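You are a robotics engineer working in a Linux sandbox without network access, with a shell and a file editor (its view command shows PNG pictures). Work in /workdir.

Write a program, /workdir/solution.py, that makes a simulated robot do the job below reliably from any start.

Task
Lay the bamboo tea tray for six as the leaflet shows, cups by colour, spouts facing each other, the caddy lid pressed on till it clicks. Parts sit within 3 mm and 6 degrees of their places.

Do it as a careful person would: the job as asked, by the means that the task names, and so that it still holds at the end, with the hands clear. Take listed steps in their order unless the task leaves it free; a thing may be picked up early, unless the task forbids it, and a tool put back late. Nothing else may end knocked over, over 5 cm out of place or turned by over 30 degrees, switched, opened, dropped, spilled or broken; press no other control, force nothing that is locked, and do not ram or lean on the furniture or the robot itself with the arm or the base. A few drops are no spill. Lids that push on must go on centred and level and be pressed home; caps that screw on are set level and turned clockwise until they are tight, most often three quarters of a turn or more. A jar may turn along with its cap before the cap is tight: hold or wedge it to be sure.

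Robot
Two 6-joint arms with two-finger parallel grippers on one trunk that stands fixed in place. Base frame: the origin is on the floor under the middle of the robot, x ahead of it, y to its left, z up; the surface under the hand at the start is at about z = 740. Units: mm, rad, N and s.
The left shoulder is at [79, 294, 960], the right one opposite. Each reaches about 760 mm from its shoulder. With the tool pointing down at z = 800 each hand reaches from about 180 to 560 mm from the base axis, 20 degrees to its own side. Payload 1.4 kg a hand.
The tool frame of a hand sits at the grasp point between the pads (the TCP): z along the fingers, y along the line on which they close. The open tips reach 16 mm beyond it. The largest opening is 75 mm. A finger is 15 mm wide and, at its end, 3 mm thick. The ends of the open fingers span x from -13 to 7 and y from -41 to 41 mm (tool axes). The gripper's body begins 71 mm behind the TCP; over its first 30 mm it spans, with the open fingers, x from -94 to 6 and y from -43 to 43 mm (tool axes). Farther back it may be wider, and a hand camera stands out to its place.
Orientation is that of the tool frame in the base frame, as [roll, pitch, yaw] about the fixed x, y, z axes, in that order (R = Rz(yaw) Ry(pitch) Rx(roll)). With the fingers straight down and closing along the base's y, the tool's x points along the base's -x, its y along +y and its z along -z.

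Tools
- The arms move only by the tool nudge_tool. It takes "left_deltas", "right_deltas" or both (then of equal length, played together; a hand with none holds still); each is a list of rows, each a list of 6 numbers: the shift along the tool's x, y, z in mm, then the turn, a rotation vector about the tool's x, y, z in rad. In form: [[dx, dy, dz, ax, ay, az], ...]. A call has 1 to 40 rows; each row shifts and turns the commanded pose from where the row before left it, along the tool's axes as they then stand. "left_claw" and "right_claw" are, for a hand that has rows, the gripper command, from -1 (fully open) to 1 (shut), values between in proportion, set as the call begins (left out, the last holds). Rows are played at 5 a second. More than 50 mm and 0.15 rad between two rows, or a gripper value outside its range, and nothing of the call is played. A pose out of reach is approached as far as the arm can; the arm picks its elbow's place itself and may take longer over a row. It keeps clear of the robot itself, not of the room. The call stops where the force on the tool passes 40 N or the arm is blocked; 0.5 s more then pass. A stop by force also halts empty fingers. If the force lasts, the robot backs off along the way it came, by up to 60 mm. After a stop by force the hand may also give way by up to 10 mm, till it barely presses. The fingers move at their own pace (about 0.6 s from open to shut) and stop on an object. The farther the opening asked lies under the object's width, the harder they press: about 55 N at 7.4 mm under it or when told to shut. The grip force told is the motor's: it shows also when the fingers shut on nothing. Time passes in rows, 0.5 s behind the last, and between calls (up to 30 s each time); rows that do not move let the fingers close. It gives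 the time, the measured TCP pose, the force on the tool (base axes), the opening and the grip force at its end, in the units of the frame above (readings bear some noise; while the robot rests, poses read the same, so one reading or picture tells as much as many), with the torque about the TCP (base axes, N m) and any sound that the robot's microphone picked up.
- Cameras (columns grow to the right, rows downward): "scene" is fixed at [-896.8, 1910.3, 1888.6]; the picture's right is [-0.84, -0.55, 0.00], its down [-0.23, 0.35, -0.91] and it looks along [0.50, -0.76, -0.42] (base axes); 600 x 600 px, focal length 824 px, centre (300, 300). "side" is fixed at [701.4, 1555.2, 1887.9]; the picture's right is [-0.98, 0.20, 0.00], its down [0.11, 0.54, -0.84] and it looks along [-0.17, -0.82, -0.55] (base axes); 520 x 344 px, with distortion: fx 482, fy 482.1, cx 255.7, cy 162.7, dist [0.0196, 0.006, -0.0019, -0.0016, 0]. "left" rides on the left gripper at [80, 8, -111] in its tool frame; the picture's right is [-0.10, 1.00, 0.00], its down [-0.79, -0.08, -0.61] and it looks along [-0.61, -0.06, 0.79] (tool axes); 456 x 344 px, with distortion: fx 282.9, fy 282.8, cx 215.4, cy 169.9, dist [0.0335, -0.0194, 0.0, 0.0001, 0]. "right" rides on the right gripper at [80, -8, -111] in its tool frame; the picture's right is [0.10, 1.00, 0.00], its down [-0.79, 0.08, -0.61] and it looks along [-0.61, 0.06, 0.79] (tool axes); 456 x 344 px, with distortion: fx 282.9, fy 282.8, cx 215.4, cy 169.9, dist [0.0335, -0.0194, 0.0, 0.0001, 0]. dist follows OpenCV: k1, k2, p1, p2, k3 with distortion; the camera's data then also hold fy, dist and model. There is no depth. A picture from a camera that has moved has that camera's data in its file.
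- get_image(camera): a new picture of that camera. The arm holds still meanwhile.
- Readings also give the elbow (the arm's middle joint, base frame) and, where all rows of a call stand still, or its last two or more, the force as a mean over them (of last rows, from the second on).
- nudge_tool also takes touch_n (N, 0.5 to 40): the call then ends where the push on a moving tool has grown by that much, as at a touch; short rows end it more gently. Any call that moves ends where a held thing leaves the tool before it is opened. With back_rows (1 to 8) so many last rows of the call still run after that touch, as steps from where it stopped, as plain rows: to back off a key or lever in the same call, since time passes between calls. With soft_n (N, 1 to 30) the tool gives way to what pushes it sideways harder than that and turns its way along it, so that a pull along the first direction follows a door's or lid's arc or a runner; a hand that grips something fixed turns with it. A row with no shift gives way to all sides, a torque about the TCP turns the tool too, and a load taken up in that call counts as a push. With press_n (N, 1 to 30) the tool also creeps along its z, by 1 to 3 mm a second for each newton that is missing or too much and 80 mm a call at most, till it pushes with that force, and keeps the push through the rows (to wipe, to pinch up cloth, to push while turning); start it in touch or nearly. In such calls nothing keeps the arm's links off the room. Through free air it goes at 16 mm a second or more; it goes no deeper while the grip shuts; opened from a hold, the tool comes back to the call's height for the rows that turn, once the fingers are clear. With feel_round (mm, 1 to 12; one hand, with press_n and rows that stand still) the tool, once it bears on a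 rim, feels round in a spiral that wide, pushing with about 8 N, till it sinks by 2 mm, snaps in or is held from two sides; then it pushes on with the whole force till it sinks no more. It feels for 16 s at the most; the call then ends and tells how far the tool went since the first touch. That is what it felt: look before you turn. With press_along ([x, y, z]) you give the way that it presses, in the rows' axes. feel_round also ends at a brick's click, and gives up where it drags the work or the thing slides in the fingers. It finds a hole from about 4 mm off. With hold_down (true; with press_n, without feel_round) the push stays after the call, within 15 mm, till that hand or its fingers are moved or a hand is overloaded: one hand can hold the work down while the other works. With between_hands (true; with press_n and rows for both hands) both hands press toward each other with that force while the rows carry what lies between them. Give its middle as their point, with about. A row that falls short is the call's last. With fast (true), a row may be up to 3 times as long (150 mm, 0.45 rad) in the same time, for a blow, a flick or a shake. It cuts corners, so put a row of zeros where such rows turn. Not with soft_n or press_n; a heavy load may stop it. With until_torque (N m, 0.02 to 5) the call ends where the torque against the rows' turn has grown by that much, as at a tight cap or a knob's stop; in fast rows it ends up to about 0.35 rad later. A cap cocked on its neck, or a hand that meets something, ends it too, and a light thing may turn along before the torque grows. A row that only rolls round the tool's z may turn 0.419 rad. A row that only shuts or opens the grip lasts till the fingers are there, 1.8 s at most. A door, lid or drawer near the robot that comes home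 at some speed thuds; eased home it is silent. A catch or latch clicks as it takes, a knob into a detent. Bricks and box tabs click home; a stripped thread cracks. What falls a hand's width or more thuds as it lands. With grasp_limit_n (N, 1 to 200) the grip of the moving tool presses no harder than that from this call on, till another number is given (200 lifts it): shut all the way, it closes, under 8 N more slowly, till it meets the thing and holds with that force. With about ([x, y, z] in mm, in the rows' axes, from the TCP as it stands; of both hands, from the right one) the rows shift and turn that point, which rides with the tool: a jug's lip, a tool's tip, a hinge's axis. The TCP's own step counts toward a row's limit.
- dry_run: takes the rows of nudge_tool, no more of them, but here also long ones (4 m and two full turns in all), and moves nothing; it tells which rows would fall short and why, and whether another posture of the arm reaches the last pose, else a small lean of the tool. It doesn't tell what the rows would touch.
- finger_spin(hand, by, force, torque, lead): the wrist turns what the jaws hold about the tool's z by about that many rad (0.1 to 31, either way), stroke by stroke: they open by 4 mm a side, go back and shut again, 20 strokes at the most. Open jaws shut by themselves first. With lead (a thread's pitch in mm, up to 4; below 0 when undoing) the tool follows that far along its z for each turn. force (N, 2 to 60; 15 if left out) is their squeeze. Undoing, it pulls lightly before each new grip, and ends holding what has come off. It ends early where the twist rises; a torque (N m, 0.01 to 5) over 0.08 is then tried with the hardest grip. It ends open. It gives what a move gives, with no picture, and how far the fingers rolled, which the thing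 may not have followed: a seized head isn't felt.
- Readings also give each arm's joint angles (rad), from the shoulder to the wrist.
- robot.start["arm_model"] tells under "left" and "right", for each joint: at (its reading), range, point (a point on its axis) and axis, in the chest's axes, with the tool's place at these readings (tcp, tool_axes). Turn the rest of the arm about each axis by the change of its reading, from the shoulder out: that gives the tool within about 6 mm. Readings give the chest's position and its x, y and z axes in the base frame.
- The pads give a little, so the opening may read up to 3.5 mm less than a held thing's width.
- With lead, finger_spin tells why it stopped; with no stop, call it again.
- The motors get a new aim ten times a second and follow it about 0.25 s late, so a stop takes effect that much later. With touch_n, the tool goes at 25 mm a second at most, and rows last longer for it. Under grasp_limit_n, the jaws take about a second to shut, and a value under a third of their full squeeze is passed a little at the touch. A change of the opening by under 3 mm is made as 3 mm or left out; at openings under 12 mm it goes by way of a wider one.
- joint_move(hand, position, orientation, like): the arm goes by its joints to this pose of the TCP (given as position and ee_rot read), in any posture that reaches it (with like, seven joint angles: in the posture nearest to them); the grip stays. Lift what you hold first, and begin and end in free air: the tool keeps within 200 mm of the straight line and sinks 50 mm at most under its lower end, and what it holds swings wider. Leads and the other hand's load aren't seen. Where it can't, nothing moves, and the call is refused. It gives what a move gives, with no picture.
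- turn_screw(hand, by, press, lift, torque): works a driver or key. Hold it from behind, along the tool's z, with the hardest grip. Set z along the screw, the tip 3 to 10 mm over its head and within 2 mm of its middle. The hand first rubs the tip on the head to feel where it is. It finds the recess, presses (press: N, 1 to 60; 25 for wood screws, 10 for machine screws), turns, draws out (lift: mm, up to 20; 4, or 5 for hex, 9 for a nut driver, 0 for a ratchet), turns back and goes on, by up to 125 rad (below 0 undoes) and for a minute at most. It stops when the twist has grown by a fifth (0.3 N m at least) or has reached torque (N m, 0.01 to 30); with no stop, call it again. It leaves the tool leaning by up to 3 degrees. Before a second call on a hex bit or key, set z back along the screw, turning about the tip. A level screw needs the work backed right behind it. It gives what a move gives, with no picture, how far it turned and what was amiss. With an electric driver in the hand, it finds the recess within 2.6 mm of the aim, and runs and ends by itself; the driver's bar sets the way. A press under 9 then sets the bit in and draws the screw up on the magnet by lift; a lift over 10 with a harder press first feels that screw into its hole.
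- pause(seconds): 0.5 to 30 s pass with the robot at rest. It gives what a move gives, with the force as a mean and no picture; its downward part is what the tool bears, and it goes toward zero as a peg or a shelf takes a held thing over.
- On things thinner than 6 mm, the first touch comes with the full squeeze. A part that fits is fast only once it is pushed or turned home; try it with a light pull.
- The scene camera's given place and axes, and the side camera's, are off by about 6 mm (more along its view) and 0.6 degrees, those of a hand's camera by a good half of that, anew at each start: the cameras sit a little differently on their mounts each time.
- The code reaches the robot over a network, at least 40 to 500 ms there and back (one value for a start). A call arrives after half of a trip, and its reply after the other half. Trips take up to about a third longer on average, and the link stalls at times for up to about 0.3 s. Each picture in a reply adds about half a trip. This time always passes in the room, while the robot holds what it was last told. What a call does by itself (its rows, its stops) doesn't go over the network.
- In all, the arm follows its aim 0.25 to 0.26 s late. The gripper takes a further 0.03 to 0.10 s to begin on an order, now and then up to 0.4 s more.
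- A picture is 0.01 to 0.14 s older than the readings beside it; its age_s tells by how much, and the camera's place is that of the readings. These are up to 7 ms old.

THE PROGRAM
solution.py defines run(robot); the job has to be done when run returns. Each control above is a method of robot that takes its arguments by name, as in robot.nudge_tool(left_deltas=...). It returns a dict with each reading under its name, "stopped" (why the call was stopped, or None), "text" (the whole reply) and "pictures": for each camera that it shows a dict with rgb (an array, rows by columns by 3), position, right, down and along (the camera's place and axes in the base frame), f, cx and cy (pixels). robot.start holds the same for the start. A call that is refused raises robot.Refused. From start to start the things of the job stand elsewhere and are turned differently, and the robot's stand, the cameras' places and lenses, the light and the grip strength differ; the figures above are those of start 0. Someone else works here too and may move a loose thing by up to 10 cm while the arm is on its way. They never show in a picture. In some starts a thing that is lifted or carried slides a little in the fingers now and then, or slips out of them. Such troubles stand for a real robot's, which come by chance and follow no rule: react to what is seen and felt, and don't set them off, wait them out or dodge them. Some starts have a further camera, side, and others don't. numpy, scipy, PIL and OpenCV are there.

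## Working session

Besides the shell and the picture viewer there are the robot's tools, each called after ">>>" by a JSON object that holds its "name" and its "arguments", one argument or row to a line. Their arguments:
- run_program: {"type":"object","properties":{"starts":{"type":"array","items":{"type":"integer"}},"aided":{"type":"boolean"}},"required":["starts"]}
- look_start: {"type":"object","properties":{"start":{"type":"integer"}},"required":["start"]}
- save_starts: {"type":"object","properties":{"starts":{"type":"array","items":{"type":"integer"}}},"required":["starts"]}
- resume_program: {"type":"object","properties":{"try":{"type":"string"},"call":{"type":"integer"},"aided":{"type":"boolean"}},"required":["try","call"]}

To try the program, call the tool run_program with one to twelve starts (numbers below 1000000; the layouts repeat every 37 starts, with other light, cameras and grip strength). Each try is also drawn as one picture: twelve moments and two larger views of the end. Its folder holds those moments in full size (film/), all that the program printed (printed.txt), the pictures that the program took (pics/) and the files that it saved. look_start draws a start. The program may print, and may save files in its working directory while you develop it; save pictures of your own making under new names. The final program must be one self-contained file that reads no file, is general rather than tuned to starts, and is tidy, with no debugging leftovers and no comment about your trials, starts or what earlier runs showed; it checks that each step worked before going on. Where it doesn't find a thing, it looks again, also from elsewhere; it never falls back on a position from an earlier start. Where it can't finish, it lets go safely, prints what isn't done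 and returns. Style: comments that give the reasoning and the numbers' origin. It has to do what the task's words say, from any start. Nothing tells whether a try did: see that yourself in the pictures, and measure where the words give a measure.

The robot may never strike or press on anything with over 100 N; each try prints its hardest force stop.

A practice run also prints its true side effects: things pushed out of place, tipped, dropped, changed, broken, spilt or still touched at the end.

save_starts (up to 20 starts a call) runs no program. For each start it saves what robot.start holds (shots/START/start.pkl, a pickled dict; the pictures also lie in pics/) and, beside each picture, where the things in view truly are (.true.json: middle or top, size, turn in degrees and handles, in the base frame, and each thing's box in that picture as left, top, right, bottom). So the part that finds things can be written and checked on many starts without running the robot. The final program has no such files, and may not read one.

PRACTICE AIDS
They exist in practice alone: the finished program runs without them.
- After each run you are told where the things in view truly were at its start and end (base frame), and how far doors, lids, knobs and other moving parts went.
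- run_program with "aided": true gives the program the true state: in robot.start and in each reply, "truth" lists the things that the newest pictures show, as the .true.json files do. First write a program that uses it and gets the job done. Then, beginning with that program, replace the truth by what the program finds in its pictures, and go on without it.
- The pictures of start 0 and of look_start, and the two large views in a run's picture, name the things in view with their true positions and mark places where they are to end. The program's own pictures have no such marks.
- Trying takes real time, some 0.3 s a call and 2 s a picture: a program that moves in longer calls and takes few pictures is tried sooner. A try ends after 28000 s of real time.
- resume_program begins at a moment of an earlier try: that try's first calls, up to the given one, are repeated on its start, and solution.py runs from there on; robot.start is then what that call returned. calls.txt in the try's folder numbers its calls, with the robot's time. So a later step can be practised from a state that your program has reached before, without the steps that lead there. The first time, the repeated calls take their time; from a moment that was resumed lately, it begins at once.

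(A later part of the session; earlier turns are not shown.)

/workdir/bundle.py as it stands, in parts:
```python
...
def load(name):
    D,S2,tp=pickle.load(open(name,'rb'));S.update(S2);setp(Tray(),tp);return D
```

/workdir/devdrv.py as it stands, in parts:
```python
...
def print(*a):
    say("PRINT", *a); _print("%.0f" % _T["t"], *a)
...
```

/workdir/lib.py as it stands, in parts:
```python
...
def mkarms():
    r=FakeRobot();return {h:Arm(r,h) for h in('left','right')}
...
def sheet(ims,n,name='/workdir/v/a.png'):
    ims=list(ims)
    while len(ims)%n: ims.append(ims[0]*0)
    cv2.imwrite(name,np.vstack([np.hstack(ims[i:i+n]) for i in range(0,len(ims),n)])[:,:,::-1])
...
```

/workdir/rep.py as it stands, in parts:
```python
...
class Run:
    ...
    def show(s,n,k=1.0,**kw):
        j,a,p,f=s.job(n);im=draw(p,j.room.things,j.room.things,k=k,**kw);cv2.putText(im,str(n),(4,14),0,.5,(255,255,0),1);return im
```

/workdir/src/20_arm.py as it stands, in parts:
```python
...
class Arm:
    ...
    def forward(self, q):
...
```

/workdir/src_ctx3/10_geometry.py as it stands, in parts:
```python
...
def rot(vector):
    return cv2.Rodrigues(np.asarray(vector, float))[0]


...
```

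>>> {"name": "run_program", "arguments": {
  "starts": [0,5,6]
}}

```text
start 0: the program ran to its end; ended at 311 s after 202 calls; force stops 0; side effects: none; picture: runs/013_start0/film.png
truly, at the start (base frame, mm): bamboo tea tray middle [410.0, -7.0, 759.0], turned -93.0 degrees; cup stand middle [296.0, 208.0, 748.0], turned 172.0 degrees; green tea cup middle [410.0, -292.0, 758.0], turned 169.0 degrees; cup stand middle [292.0, -222.0, 748.0], turned -31.0 degrees; white tea cup middle [395.0, 297.0, 758.0], turned -95.0 degrees; cup stand middle [409.0, 195.0, 748.0], turned -91.0 degrees; blue tea cup middle [500.0, -293.0, 758.0], turned -90.0 degrees; cup stand middle [397.0, -211.0, 748.0], turned -91.0 degrees; blue tea cup middle [465.0, 278.0, 758.0], turned -85.0 degrees; cup stand middle [491.0, 198.0, 748.0], turned -86.0 degrees; green tea cup middle [328.0, -315.0, 758.0], turned 147.0 degrees; cup stand middle [490.0, -218.0, 748.0], turned -94.0 degrees; white tea cup middle [287.0, 294.0, 758.0], turned -109.0 degrees; clay teapot middle [425.0, 388.0, 771.0], turned 16.0 degrees; tea infuser middle [308.0, 416.0, 762.0], turned -95.0 degrees; teapot lid middle [581.0, 226.0, 755.0], turned -87.0 degrees
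truly, at the end (base frame, mm): bamboo tea tray middle [410.0, -7.0, 759.0], turned -93.0 degrees; cup stand middle [296.0, 208.0, 748.0], turned 172.0 degrees; green tea cup middle [410.0, -292.0, 758.0], turned 169.0 degrees; cup stand middle [292.0, -222.0, 748.0], turned -31.0 degrees; white tea cup middle [395.0, 297.0, 758.0], turned -95.0 degrees; cup stand middle [409.0, 195.0, 748.0], turned -91.0 degrees; blue tea cup middle [500.0, -293.0, 758.0], turned -90.0 degrees; cup stand middle [397.0, -211.0, 748.0], turned -91.0 degrees; blue tea cup middle [465.0, 278.0, 758.0], turned -85.0 degrees; cup stand middle [491.0, 198.0, 748.0], turned -86.0 degrees; green tea cup middle [328.0, -315.0, 758.0], turned 147.0 degrees; cup stand middle [490.0, -218.0, 748.0], turned -94.0 degrees; white tea cup middle [287.0, 294.0, 758.0], turned -109.0 degrees; clay teapot middle [425.0, 388.0, 771.0], turned 16.0 degrees; tea infuser middle [308.0, 416.0, 762.0], turned -95.0 degrees; teapot lid middle [581.0, 226.0, 755.0], turned -87.0 degrees

start 5: the program ran to its end; ended at 307 s after 202 calls; force stops 0; side effects: none; picture: runs/013_start5/film.png
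truly, at the start (base frame, mm): bamboo tea tray middle [375.0, -105.0, 759.0], turned -90.0 degrees; cup stand middle [275.0, 101.0, 748.0], turned -80.0 degrees; green tea cup middle [360.0, -388.0, 758.0], turned 177.0 degrees; cup stand middle [249.0, -328.0, 748.0], turned -4.0 degrees; white tea cup middle [327.0, 174.0, 758.0], turned -91.0 degrees; cup stand middle [369.0, 99.0, 748.0], turned -94.0 degrees; blue tea cup middle [510.0, -498.0, 758.0], turned 90.0 degrees; cup stand middle [345.0, -313.0, 748.0], turned -90.0 degrees; blue tea cup middle [433.0, 190.0, 758.0], turned -83.0 degrees; cup stand middle [580.0, 260.0, 748.0], turned 3.0 degrees; green tea cup middle [241.0, -419.0, 758.0], turned -58.0 degrees; cup stand middle [433.0, -310.0, 748.0], turned -101.0 degrees; white tea cup middle [229.0, 190.0, 758.0], turned -85.0 degrees; clay teapot middle [357.0, 280.0, 771.0], turned 3.0 degrees; tea infuser middle [234.0, 324.0, 762.0], turned -94.0 degrees; teapot lid middle [500.0, 95.0, 755.0], turned -82.0 degrees
truly, at the end (base frame, mm): bamboo tea tray middle [375.0, -105.0, 759.0], turned -90.0 degrees; cup stand middle [275.0, 101.0, 748.0], turned -80.0 degrees; green tea cup middle [360.0, -388.0, 758.0], turned 177.0 degrees; cup stand middle [249.0, -328.0, 748.0], turned -4.0 degrees; white tea cup middle [327.0, 174.0, 758.0], turned -91.0 degrees; cup stand middle [369.0, 99.0, 748.0], turned -94.0 degrees; blue tea cup middle [510.0, -498.0, 758.0], turned 90.0 degrees; cup stand middle [345.0, -313.0, 748.0], turned -90.0 degrees; blue tea cup middle [433.0, 190.0, 758.0], turned -83.0 degrees; cup stand middle [580.0, 260.0, 748.0], turned 3.0 degrees; green tea cup middle [241.0, -419.0, 758.0], turned -58.0 degrees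; cup stand middle [433.0, -310.0, 748.0], turned -101.0 degrees; white tea cup middle [229.0, 190.0, 758.0], turned -85.0 degrees; clay teapot middle [357.0, 280.0, 771.0], turned 3.0 degrees; tea infuser middle [234.0, 324.0, 762.0], turned -94.0 degrees; teapot lid middle [500.0, 95.0, 755.0], turned -82.0 degrees

start 6: the program ran to its end; ended at 317 s after 202 calls; force stops 0; side effects: none; picture: runs/013_start6/film.png
truly, at the start (base frame, mm): bamboo tea tray middle [459.0, -114.0, 759.0], turned -91.0 degrees; cup stand middle [263.0, 13.0, 748.0], turned -177.0 degrees; green tea cup middle [434.0, -413.0, 758.0], turned -18.0 degrees; cup stand middle [337.0, -325.0, 748.0], turned 37.0 degrees; white tea cup middle [377.0, 192.0, 758.0], turned -21.0 degrees; cup stand middle [359.0, 97.0, 748.0], turned -82.0 degrees; blue tea cup middle [517.0, -402.0, 758.0], turned 103.0 degrees; cup stand middle [556.0, -478.0, 748.0], turned 2.0 degrees; blue tea cup middle [510.0, 208.0, 758.0], turned -89.0 degrees; cup stand middle [477.0, 133.0, 748.0], turned -100.0 degrees; green tea cup middle [321.0, -405.0, 758.0], turned -90.0 degrees; cup stand middle [482.0, -322.0, 748.0], turned -95.0 degrees; white tea cup middle [287.0, 192.0, 758.0], turned 173.0 degrees; clay teapot middle [384.0, 283.0, 771.0], turned 11.0 degrees; tea infuser middle [608.0, 276.0, 762.0], turned 81.0 degrees; teapot lid middle [569.0, 86.0, 755.0], turned 90.0 degrees
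truly, at the end (base frame, mm): bamboo tea tray middle [459.0, -114.0, 759.0], turned -91.0 degrees; cup stand middle [263.0, 13.0, 748.0], turned -177.0 degrees; green tea cup middle [434.0, -413.0, 758.0], turned -18.0 degrees; cup stand middle [337.0, -325.0, 748.0], turned 37.0 degrees; white tea cup middle [377.0, 192.0, 758.0], turned -21.0 degrees; cup stand middle [359.0, 97.0, 748.0], turned -82.0 degrees; blue tea cup middle [517.0, -402.0, 758.0], turned 103.0 degrees; cup stand middle [556.0, -478.0, 748.0], turned 2.0 degrees; blue tea cup middle [510.0, 208.0, 758.0], turned -89.0 degrees; cup stand middle [477.0, 133.0, 748.0], turned -100.0 degrees; green tea cup middle [321.0, -405.0, 758.0], turned -90.0 degrees; cup stand middle [482.0, -322.0, 748.0], turned -95.0 degrees; white tea cup middle [287.0, 192.0, 758.0], turned 173.0 degrees; clay teapot middle [384.0, 283.0, 771.0], turned 11.0 degrees; tea infuser middle [608.0, 276.0, 762.0], turned 81.0 degrees; teapot lid middle [569.0, 86.0, 755.0], turned 90.0 degrees
```

```bash
cd /workdir && cat > x8.py <<'E'
from lib import *
a=mkarms()['left']
for s in(0,5,6):
    L=pickle.load(open(f'runs/013_start{s}/log.pkl','rb'));G={}
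    for l in L:
        T=a.forward(l['q']);e=(T-a.forward(l['cmd']))[:3,3]@rot([0,0,l['cmd'][0]])
        d=(a.forward(l['cmd']+1e-3*np.eye(6)[1])-a.forward(l['cmd']))[:3,3]@rot([0,0,l['cmd'][0]])
        G.setdefault(l['tag'],[]).append(np.r_[e[0]-e[2]*d[0]/d[2],e[1],e[2],(l['cmd']-np.delete(l['j'],2)+[0,0,0,0,np.pi/2,0])*1e3,(l['q']-np.delete(l['j'],2))[2]*1e3])
    for t,v in G.items():
        v=np.array(v)
        if t[0]!='big' and (s==0 or t[1]==0): print(s,'%-22s'%(t,),'mean',v[:,:3].mean(0).round(1),'sd',v[:,:3].std(0),'| lead',v[:,3:9].mean(0).round(),v[:,3:].std(0).round(1))
    if s==0: print(np.array(G['fine',0,.035,2]).round(1));print(np.array(G['down',0]).round(1))
E
python3 x8.py
```

```text
0 ('fine', 0, 0.02, 1)   mean [ 0.8 -2.1  2. ] sd [0.77 0.36 1.88] | lead [-1008.     2.     3.     1.    -2.    -4.] [2.8 2.7 6.4 3.8 0.5 1.2 1.4]
0 ('fine', 0, 0.035, 1)  mean [ 1.7 -3.7  2.1] sd [0.65 0.34 1.32] | lead [-1010.    -2.    11.    -3.    -2.    -3.] [2.4 0.9 6.5 4.  0.7 0.  1.9]
0 ('fine', 0, 0.035, 2)  mean [ 2.6 -2.5  3.1] sd [1.17 0.73 2.33] | lead [-1007.    -3.    18.    -6.     2.    -1.] [3.5 0.5 8.6 2.4 0.8 0.8 1.6]
0 ('fine', 0, 0.06, 2)   mean [ 1.7 -1.7  0.7] sd [1.46 0.59 3.01] | lead [-1004.    -4.    10.    -2.     1.    -2.] [ 2.8  1.2 11.6  5.2  0.9  1.   1.2]
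0 ('fine', 0, 0.06, 3)   mean [ 0.6 -2.  -1.5] sd [0.66 0.69 1.11] | lead [-1003.    -3.    -2.     5.    -0.    -3.] [2.2 0.3 4.9 2.9 0.9 0.6 1.6]
0 ('fine', 0, 0.06, 4)   mean [ 0.1 -2.1 -1.4] sd [1.39 0.6  2.09] | lead [-1006.     2.   -10.     9.    -0.    -2.] [2.7 1.9 7.5 2.9 0.8 1.  1.8]
0 ('down', 0)            mean [-2.4 -1.1  6.3] sd [0.43 0.81 1.59] | lead [-1003.    23.   -17.     6.     2.    -3.] [1.8 2.6 5.7 4.  0.7 0.  1.9]
0 ('up', 0)              mean [ -2.4  -0.7 -11.8] sd [0.73 0.34 1.89] | lead [-1003.   -18.   -14.     3.     1.    -3.] [1.  2.9 5.1 3.8 0.9 0.  2.3]
0 ('fine', 1, 0.02, 1)   mean [ 0.1 -2.  -1.1] sd [0.55 0.42 0.88] | lead [-1370.    -5.     3.    -2.     5.  -364.] [2.5 2.1 2.2 1.9 1.  1.  1.1]
0 ('fine', 1, 0.035, 1)  mean [ 0.2 -2.1 -0.5] sd [0.96 0.43 0.96] | lead [-1373.    -2.     0.     1.     2.  -365.] [3.8 1.  4.  2.4 1.2 0.5 0.9]
0 ('fine', 1, 0.035, 2)  mean [ 0.7 -2.3  0.4] sd [1.22 0.39 0.91] | lead [-1375.    -1.     4.    -2.     0.  -365.] [3.2 0.8 4.4 1.2 1.  0.5 0.9]
0 ('fine', 1, 0.06, 2)   mean [ 0.9 -1.9  1.8] sd [1.18 0.6  1.  ] | lead [-1372.     1.     5.    -2.     1.  -367.] [2.2 1.  4.3 2.1 0.7 1.4 1.7]
0 ('fine', 1, 0.06, 3)   mean [ 1.1 -1.7  2. ] sd [0.85 0.47 0.57] | lead [-1373.     2.     7.    -3.    -1.  -365.] [5.  0.  2.7 1.8 0.  0.5 1.1]
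0 ('fine', 1, 0.06, 4)   mean [ 0.6 -2.2  1.3] sd [0.57 0.64 0.77] | lead [-1373.     2.     3.    -1.    -0.  -365.] [3.3 0.  3.3 2.2 1.3 0.5 1.2]
0 ('down', 1)            mean [-0.9 -2.   4. ] sd [0.3  0.38 0.96] | lead [-1372.    14.    -2.    -1.     0.  -368.] [0.4 3.1 1.6 2.1 1.  0.  0.8]
0 ('up', 1)              mean [-1.  -1.7 -4.5] sd [0.21 0.28 0.88] | lead [-1372.   -15.    -1.    -2.    -1.  -368.] [0.4 2.9 0.9 1.2 0.7 0.  0.7]
0 ('fine', 2, 0.02, 1)   mean [ 0.2 -4.2 -1.8] sd [0.95 0.5  4.13] | lead [-1498.    27.   -62.    34.    -2.   -74.] [ 2.4 17.2 36.  22.3  0.9  1.2 15.7]
0 ('fine', 2, 0.035, 1)  mean [-1.  -5.3 -0.9] sd [1.28 1.12 4.87] | lead [-1497.    62.  -129.    66.    -1.   -74.] [ 5.4 20.  49.7 23.7  1.8  0.5 18.2]
0 ('fine', 2, 0.035, 2)  mean [-0.5 -4.7  4.2] sd [0.95 0.52 3.26] | lead [-1498.    54.   -96.    50.    -1.   -72.] [ 3.7 11.2 27.8 11.5  1.1  1.1 17. ]
0 ('fine', 2, 0.06, 2)   mean [-0.7 -3.9  1.9] sd [0.5  1.09 6.52] | lead [-1496.    66.  -127.    67.    -2.   -72.] [ 3.7 12.7 32.3 17.9  0.9  1.2 14. ]
0 ('fine', 2, 0.06, 3)   mean [-0.4 -4.5  2.7] sd [1.26 0.82 5.77] | lead [-1497.    53.  -100.    53.    -3.   -74.] [ 3.  23.8 58.  30.4  1.5  0.5 18.8]
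0 ('fine', 2, 0.06, 4)   mean [-0.1 -4.2  6.4] sd [0.91 0.68 4.12] | lead [-1495.    54.   -89.    48.    -2.   -75.] [ 4.2 11.1 29.1 15.   1.   1.2 26.4]
0 ('down', 2)            mean [-1.8 -3.5  7.4] sd [0.71 0.47 5.37] | lead [-1488.    65.  -106.    48.    -3.   -74.] [ 0.7  9.2 12.6  7.1  1.1  0.5 17.5]
0 ('up', 2)              mean [ -2.4  -3.  -10.3] sd [1.05 0.8  3.64] | lead [-1488.    -4.   -24.     2.    -3.   -73.] [ 1.4 15.6 31.4 17.3  0.   0.  11.7]
[[    4.2    -1.6     7.  -1009.8    -2.6    30.     -9.7     2.     -1.      1. ]
 [    1.8    -2.7     2.6 -1007.2    -2.6    15.2    -5.7    -0.     -1.     -0.4]
 [    2.6    -1.6     3.  -1003.1    -3.6    20.     -7.7     2.     -1.     -1. ]
 [    3.5    -3.5     5.3 -1008.4    -3.6    26.4    -7.7    -0.     -3.      2.1]
 [    0.3    -1.5    -1.7 -1000.     -3.6    -0.1    -0.7     2.     -3.     -1.7]
 [    3.     -3.4     2.6 -1008.9    -3.6    17.4    -4.7     2.     -1.     -2.2]
 [    1.4    -2.5     1.2 -1011.1    -2.6     8.8    -4.7     2.     -1.     -3.4]
 [    3.9    -2.9     4.1 -1005.9    -3.6    22.6    -4.7     2.     -1.     -0.9]
 [    2.4    -3.      3.4 -1010.8    -3.6    17.7    -5.7     2.     -1.      0.7]]
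[[   -2.2    -2.8     5.4 -1006.7    25.4   -23.9    11.3     2.     -3.     -3.5]
 [   -2.6    -1.2     4.3 -1003.7    21.4   -22.9     8.3     2.     -3.      0.6]
 [   -2.8    -1.      6.2 -1001.7    25.4   -20.9     8.3     2.     -3.      1.6]
 [   -2.7    -0.7     6.4 -1001.7    23.4   -16.9     6.3     2.     -3.      1.3]
 [   -2.4    -0.9     6.  -1003.7    18.4    -9.9    -0.7    -0.     -3.     -1.1]
 [   -1.5    -0.2     9.5 -1001.7    25.4    -9.9     2.3     2.     -3.     -2.6]]
5 ('fine', 0, 0.02, 1)   mean [ 1.1 -1.5  2.7] sd [0.4  0.65 2.44] | lead [-1006.     2.     6.    -1.    -2.    -3.] [1.9 3.7 5.7 4.7 1.4 1.7 2.1]
5 ('fine', 0, 0.035, 1)  mean [ 3.1 -3.9  2.8] sd [0.83 0.6  1.27] | lead [-1010.    -5.    20.    -5.    -2.    -1.] [2.9 2.2 7.6 4.  0.3 0.6 1.8]
5 ('fine', 0, 0.035, 2)  mean [ 1.2 -3.1 -1.6] sd [0.76 0.52 1.38] | lead [-1010.    -7.     5.     1.    -2.    -0.] [4.2 1.6 5.  2.6 0.5 1.4 2.8]
5 ('fine', 0, 0.06, 2)   mean [ 1.4 -1.6  0.5] sd [1.12 0.72 1.96] | lead [-1006.    -4.     9.    -2.    -3.    -1.] [3.4 1.  8.9 4.7 0.9 0.6 1.2]
5 ('fine', 0, 0.06, 3)   mean [ 0.4 -2.2 -1.3] sd [0.99 0.73 1.94] | lead [-1004.    -2.    -1.     2.    -3.    -2.] [2.  0.7 7.4 3.3 0.5 1.  1.7]
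5 ('fine', 0, 0.06, 4)   mean [-0.2 -1.8 -0.3] sd [0.79 0.49 1.38] | lead [-1006.     4.    -8.     6.    -2.    -1.] [3.3 2.1 4.1 2.9 0.  0.  2.3]
5 ('down', 0)            mean [-1.7 -0.6  6.8] sd [0.69 0.19 1.4 ] | lead [-1004.    22.   -14.     6.    -1.     0.] [0.  4.5 4.1 3.3 0.9 0.9 1.4]
5 ('up', 0)              mean [ -3.1  -0.5 -12.4] sd [0.67 0.29 0.97] | lead [-1004.   -20.   -14.     0.    -2.     1.] [0.9 3.1 3.4 1.7 0.7 0.7 1.9]
6 ('fine', 0, 0.02, 1)   mean [ 0.8 -1.9  3.1] sd [0.77 0.67 2.04] | lead [-1006.     5.     4.    -0.     2.    -0.] [2.  1.7 7.  3.9 1.1 1.6 1.9]
6 ('fine', 0, 0.035, 1)  mean [ 1.8 -3.3  3.1] sd [0.7  0.99 1.19] | lead [-1008.     0.    12.    -3.     1.     0.] [3.4 1.7 6.3 4.1 1.  1.  1.5]
6 ('fine', 0, 0.035, 2)  mean [ 1.4 -3.6  2.2] sd [1.   0.85 1.69] | lead [-1010.    -3.    13.    -6.    -0.    -2.] [3.8 0.3 7.1 2.5 0.8 0.9 1.4]
6 ('fine', 0, 0.06, 2)   mean [ 1.1 -1.2  0.7] sd [1.01 0.8  1.34] | lead [-1004.    -1.     5.    -1.     2.    -0.] [4.6 1.  4.7 2.9 0.8 0.9 2.7]
6 ('fine', 0, 0.06, 3)   mean [ 0.4 -1.7 -0.1] sd [0.58 0.36 1.36] | lead [-1003.    -1.     1.     0.     0.    -1.] [2.3 0.8 5.5 3.5 1.5 0.6 2.4]
6 ('fine', 0, 0.06, 4)   mean [-0.4 -1.6 -1.8] sd [0.98 0.56 1.47] | lead [-1005.     1.    -9.     6.    -0.    -1.] [2.9 2.1 6.2 2.9 0.  0.6 2. ]
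6 ('down', 0)            mean [-2.1 -1.2  6.9] sd [0.2  0.69 1.04] | lead [-1004.    24.   -16.     6.    -0.    -1.] [1.  2.1 1.5 1.5 0.  0.7 2.2]
6 ('up', 0)              mean [ -2.8  -1.1 -11.7] sd [0.72 0.67 1.65] | lead [-1004.   -19.   -12.     0.    -1.    -1.] [1.5 3.8 3.9 4.4 0.9 0.  1.7]
```

```bash
cd /workdir && sed -n '93,124p;143,152p' /tmp/s1.txt | cut -c1-175; rm -f v/a.png; cat > x9.py <<'E'
from rep import *
R=Run('012_start0');ims=[R.show(n) for n in(222,224,279,287)]
R=Run('012_start1');ims+=[R.show(n) for n in(216,223,225,250,279)]
sheet(ims,3)
E
python3 x9.py
```

```text
 303.9 #214 PLAN brush [509.9 226.4 745.1] left cost 1.6 tilt 0.50 
 310.9 #217   look tool[ 0.3 -0.1  0.3] focus[-0.6  0.2  0.1] sup 59/77 tray 0/0 
 316.6 #221   grip 0 -> 17.5 force [-0.6 -0.6  1.9]
 323.2 #224   look tool[-0.9 -0.5 -0.4] held[-0.7  0.1 -2. ][-0.2 -0.   0.1] sup 47/64 | over seat(rad,tan,z)[-2.6  5.9 25.8] lean 0.4 tray 66/95 
 325.2 #226   look tool[1.2 0.8 0. ] held[-0.8 -0.1  0.7][-0.1  0.5  0. ] sup 44/66 | over seat(rad,tan,z)[1.8 3.5 2.3] lean 0.6 tray 75/110 
 328.4 #229   look tool[ 0.3 -0.3  0.7] held[-0.  0.  0.][-0.  0.  0.] sup 43/66 | over seat(rad,tan,z)[ 0.9 -0.9  5.8] lean 0.6 tray 76/110 
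 331.1 #232   look tool[-0.1 -0.   0.2] held[ 0.1 -0.  -0. ][ 0.  0. -0.] sup 44/66 | over seat(rad,tan,z)[2.1 3.3 6.8] lean 0.6 tray 68/103 
 334.0 #235   look tool[0.4 0.2 0.1] held[-0.  0. -0.][-0. -0.  0.] sup 46/66 | over seat(rad,tan,z)[2.2 0.  6.2] lean 0.7 tray 73/107 
 337.0 #238   look tool[ 0.4  0.6 -0.2] held[-0.2 -0.1  0.1][ 0.1 -0.2 -0.1] sup 46/66 | over seat(rad,tan,z)[-2.2  2.5  1.7] lean 0.4 tray 89/125 
 339.8 #241   look tool[-0.6 -0.3  0. ] held[-0.  0.  0.][-0.1  0.1  0. ] sup 44/66 | over seat(rad,tan,z)[-0.6 -2.4  6.8] lean 0.5 tray 80/115 
 342.2 #242 PRINT the brush does not go into its seat
 342.2 #242 PLAN brush [ 416.2 -175.3  831.3] left cost 1.9 tilt 0.50 via [ 318.5 -101.8  762. ]
 354.1 #244   look tool[-0.   1.1 -1.3] held[-0.1 -0.   0.1][ 0. -0. -0.] sup 46/66 tray 181/284 
 357.2 #246   creep err(rad,tan,z) [ 0.7 -1.2  1.9] touch [ 0.2 -0.9  0.1]
 358.1 #247   grip 30 -> 29.5 force [ 0.8 -0.1  0.9]
 360.1 #248 PLAN brush [ 317.9 -103.1  762. ] right cost 0.4 tilt 0.20 
 368.4 #251   look tool[-0.5 -0.3  0. ] focus[ 1.  -1.  -0.1] sup 74/89 tray 213/309 
 374.4 #255   grip 0 -> 17.0 force [-0.2 -0.1  1.3]
 378.6 #258   look tool[-0.5 -0.1 -0. ] held[-0.7  0.2 -0.7][-0.3  1.2  0. ] sup 39/56 | over seat(rad,tan,z)[-1.6 -2.5 22.8] lean 1.4 tray 61/96 
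 380.4 #260   look tool[-0.5 -0.3 -0. ] held[-0.3  0.1  0.2][ 0.1 -0.  -0. ] sup 37/56 | over seat(rad,tan,z)[ 1.1 -2.3  3.5] lean 1.4 tray 54/79 
 383.0 #263   look tool[-0.2 -0.4  0.1] held[-0.2  0.   0. ][ 0.  -0.2 -0. ] sup 36/53 | over seat(rad,tan,z)[ 0.9 -2.6  3.4] lean 1.1 tray 53/80 
 385.7 #266   look tool[-0.1 -0.1  0.2] held[-2.1 -0.1 -0.8][-0.1 -3.2  0.1] sup 41/54 | over seat(rad,tan,z)[ 2.4 -0.5  4.7] lean 2.1 tray 57/88 
 388.6 #269   look tool[-0.4 -0.1 -0.1] held[-0.  -0.  -0.2][-0.  -0.3  0. ] sup 41/52 | over seat(rad,tan,z)[-2.9  0.2  1.7] lean 2.2 tray 65/91 
 391.3 #272   look tool[0.1 0.2 0.1] held[0.1 0.  0. ][-0.   0.1  0. ] sup 42/52 | over seat(rad,tan,z)[-1.9  1.1  3.6] lean 2.1 tray 66/94 
 393.9 #275   look tool[-0.1 -0.3 -0. ] held[-0.   0.1  0.1][-0.   0.1  0. ] sup 42/53 | over seat(rad,tan,z)[-0.2 -1.4  2.8] lean 1.9 tray 55/83 
 396.3 #276   creep err(rad,tan,z) [0.3 0.3 4.3] touch [-0.4 -1.7  5.6]
 397.2 #277   grip 29 -> 29.0 force [ 0.2 -0.2  0.9]
 399.2 #279   look tool[-0.4  0.1 -0.5] focus[-4.   0.5  2. ] sup 64/82 tray 55/81 
 399.2 #279 SITS brush False [ 0.4 -3.   2. ] lean 1.2 
 399.2 #279 PRINT the brush does not sit
 399.2 #279 PLAN brush [ 415.4 -174.5  758.2] right cost 0.8 tilt 0.30 
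 403.6 #281   look tool[ 1.5 -0.1  1. ] focus[-0.2 -1.5  1. ] sup 58/73 tray 109/159 
 434.9 #307 PLAN stand [ 484.8 -455.6  740.1] right cost 0.4 tilt 0.10 
 468.4 #309   look tool[-0.4 -0.1 -0.1] focus[ 1.  -0.2 -0.2] sup 59/75 held[ 1.5  0.4 -0.8][-0.6  1.3 -0.1] sup 35/71 | over seat(rad,tan,z)[ 262.9 -427.4  -16.6] lean 12.8 t
 472.9 #313   grip 0 -> 17.0 force [ 1.3 -0.9  3.4]
 478.5 #314   grip 70 -> 19.8 force [-0.7  1.2  2.8]
 480.5 #315 PRINT the fingers have missed the stand
 480.5 #315 SEARCH ['stand'] ['stand'] {}
 484.2 #317   look tool[-0.1  0.3  0. ] held[-0.2 -0.4 -0.2][ 0.4 -0.3  0.1] sup 21/91 | over seat(rad,tan,z)[ 179.4 -420.6   99.9] lean 12.9 tray 0/0 ['stand', 'brush']
 486.0 #319   look tool[-0.1  0.1  0. ] held[-0.1 -0.1  0.4][ 0.   0.1 -0. ] sup 20/90 | over seat(rad,tan,z)[ 179.6 -421.8  102.5] lean 13.3 tray 0/0 ['brush']
 488.3 #321   look tool[0. 0. 0.] held[-0.2 -0.1  0.2][ 0.1 -0.1  0. ] sup 21/90 | over seat(rad,tan,z)[ 227.5 -414.1  100.1] lean 13.1 tray 0/0 ['brush', 'brush']
 490.8 #323   look tool[-0.3  0.1 -0.3] held[ 0.  -0.3 -0.4][ 0.2 -0.2  0. ] sup 24/91 | over seat(rad,tan,z)[  98.1 -392.   102.3] lean 13.3 tray 19/39 ['brush', 'brush', 'brTraceback (most recent call last):
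  File "/workdir/x9.py", line 3, in <module>
    R=Run('012_start1');ims+=[R.show(n) for n in(216,223,225,250,279)]
                              ~~~~~~^^^
  File "/workdir/rep.py", line 18, in show
    j,a,p,f=s.job(n);im=draw(p,j.room.things,j.room.things,k=k,**kw);cv2.putText(im,str(n),(4,14),0,.5,(255,255,0),1);return im
            ~~~~~^^^
  File "/workdir/rep.py", line 14, in job
    j=Job(FakeRobot());e=s.looks[n];restore(j,pickle.loads(pickle.dumps(e[when])));a=j.arms[e['arm']=='right']
                         ~~~~~~~^^^
KeyError: 216
```

View /workdir/v/a.png

```text
The path /workdir/v/a.png does not exist. Please provide a valid path.
```

```bash
cd /workdir && sed -i 's/(216,223,225,250,279)/(224,226,251,266,279)/' x9.py && python3 x9.py
```

```text
(no output)
```

View /workdir/v/a.png

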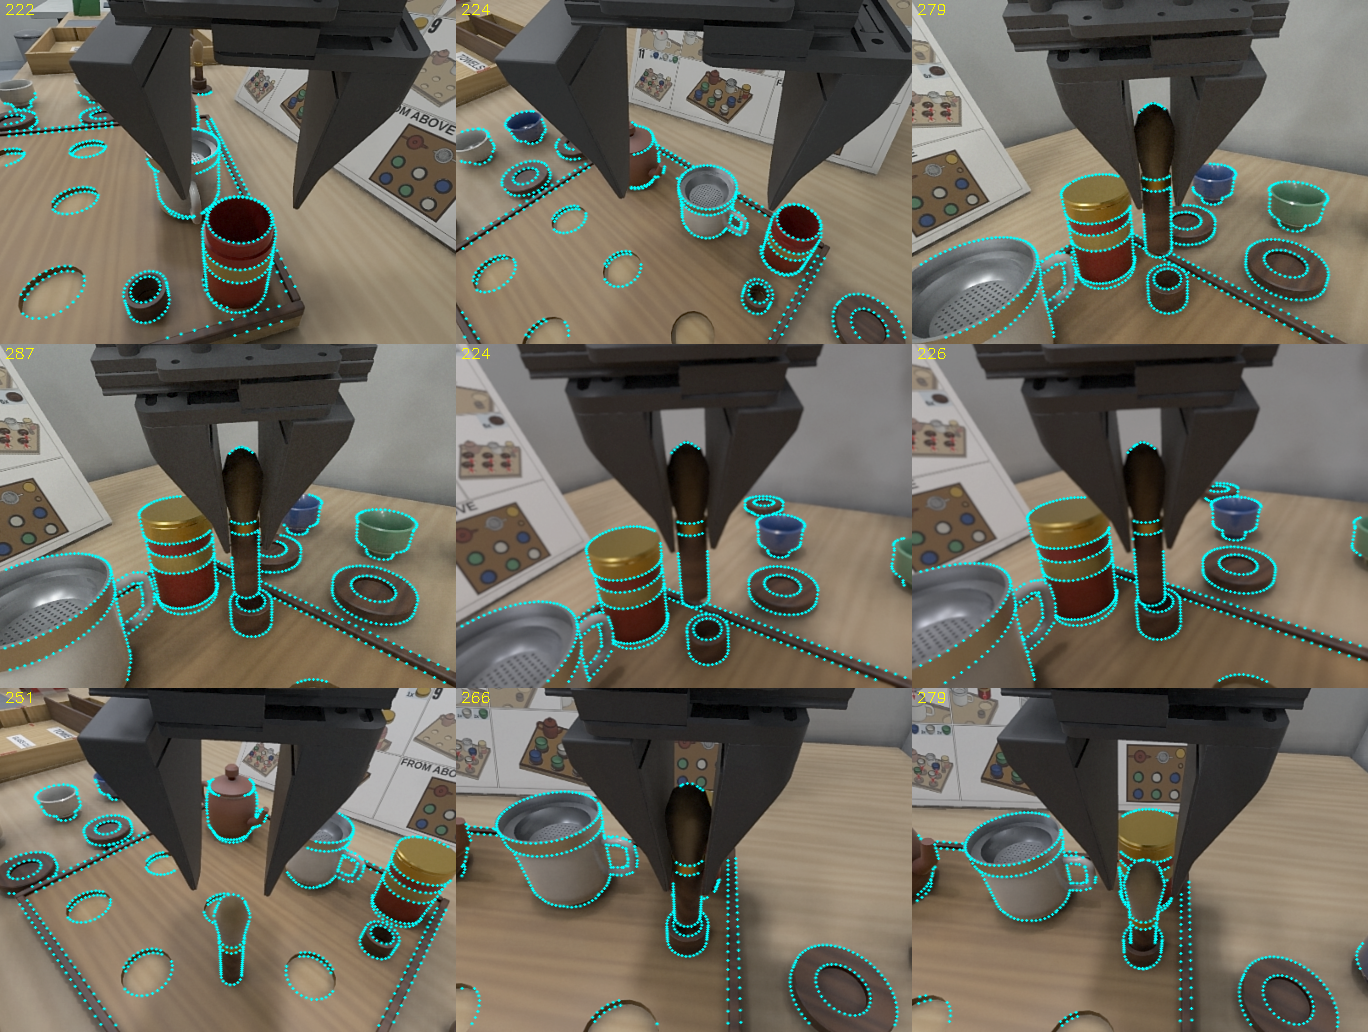

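```bash
cd /workdir && ls && cat build.sh && wc -l src/*.py
```

```text
__pycache__
base.py
build.sh
bundle.py
c0.pkl
cal.pkl
d1.pkl
d2.pkl
d3.pkl
d4.pkl
d5.pkl
d6.pkl
d7.pkl
devdrv.py
dv.py
e1.py
e2.py
e3.py
e4.py
e5.py
e6.py
e7.py
e8.py
found.pkl
found0.pkl
found1.pkl
kin.py
lf.py
lib.py
mont.py
o0.txt
o1.txt
old_35.py
ortho.py
pics
rep.py
runs
shapes.pkl
shapes0.py
shots
solution.py
src
src_ctx3
start0
t1.py
t2.py
t3.py
t4.py
t5.py
tr.py
u1.py
u10.py
u11.py
u12.py
u13.py
u14.py
u2.py
u3.py
u4.py
u5.py
u6.py
u7.py
u8.py
u9.py
v
w1.py
w10.py
w11.py
w12.py
w13.py
w14.py
w15.py
w16.py
w17.py
w2.py
w3.py
w4.py
w5.py
w6.py
w7.py
w8.py
w9.py
x0.pkl
x1.py
x2.py
x3.py
x4.py
x5.py
x6.py
x7.py
x8.py
x9.py
#!/bin/bash
# build.sh [extra.py]: development build; build.sh final: the plain program
cd /workdir
if [ "$1" = final ]; then cat src/*.py > solution.py; else cat src/*.py devdrv.py $1 > solution.py; fi
python3 -m py_compile solution.py && wc -l solution.py
  103 src/10_geometry.py
  219 src/20_arm.py
  202 src/30_shapes.py
   65 src/35_parts.py
  239 src/40_seeing.py
  114 src/50_calibrating.py
  148 src/55_finding.py
  116 src/60_room.py
  131 src/65_planning.py
  238 src/70_watching.py
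  154 src/80_handling.py
  109 src/90_job.py
 1838 total
```

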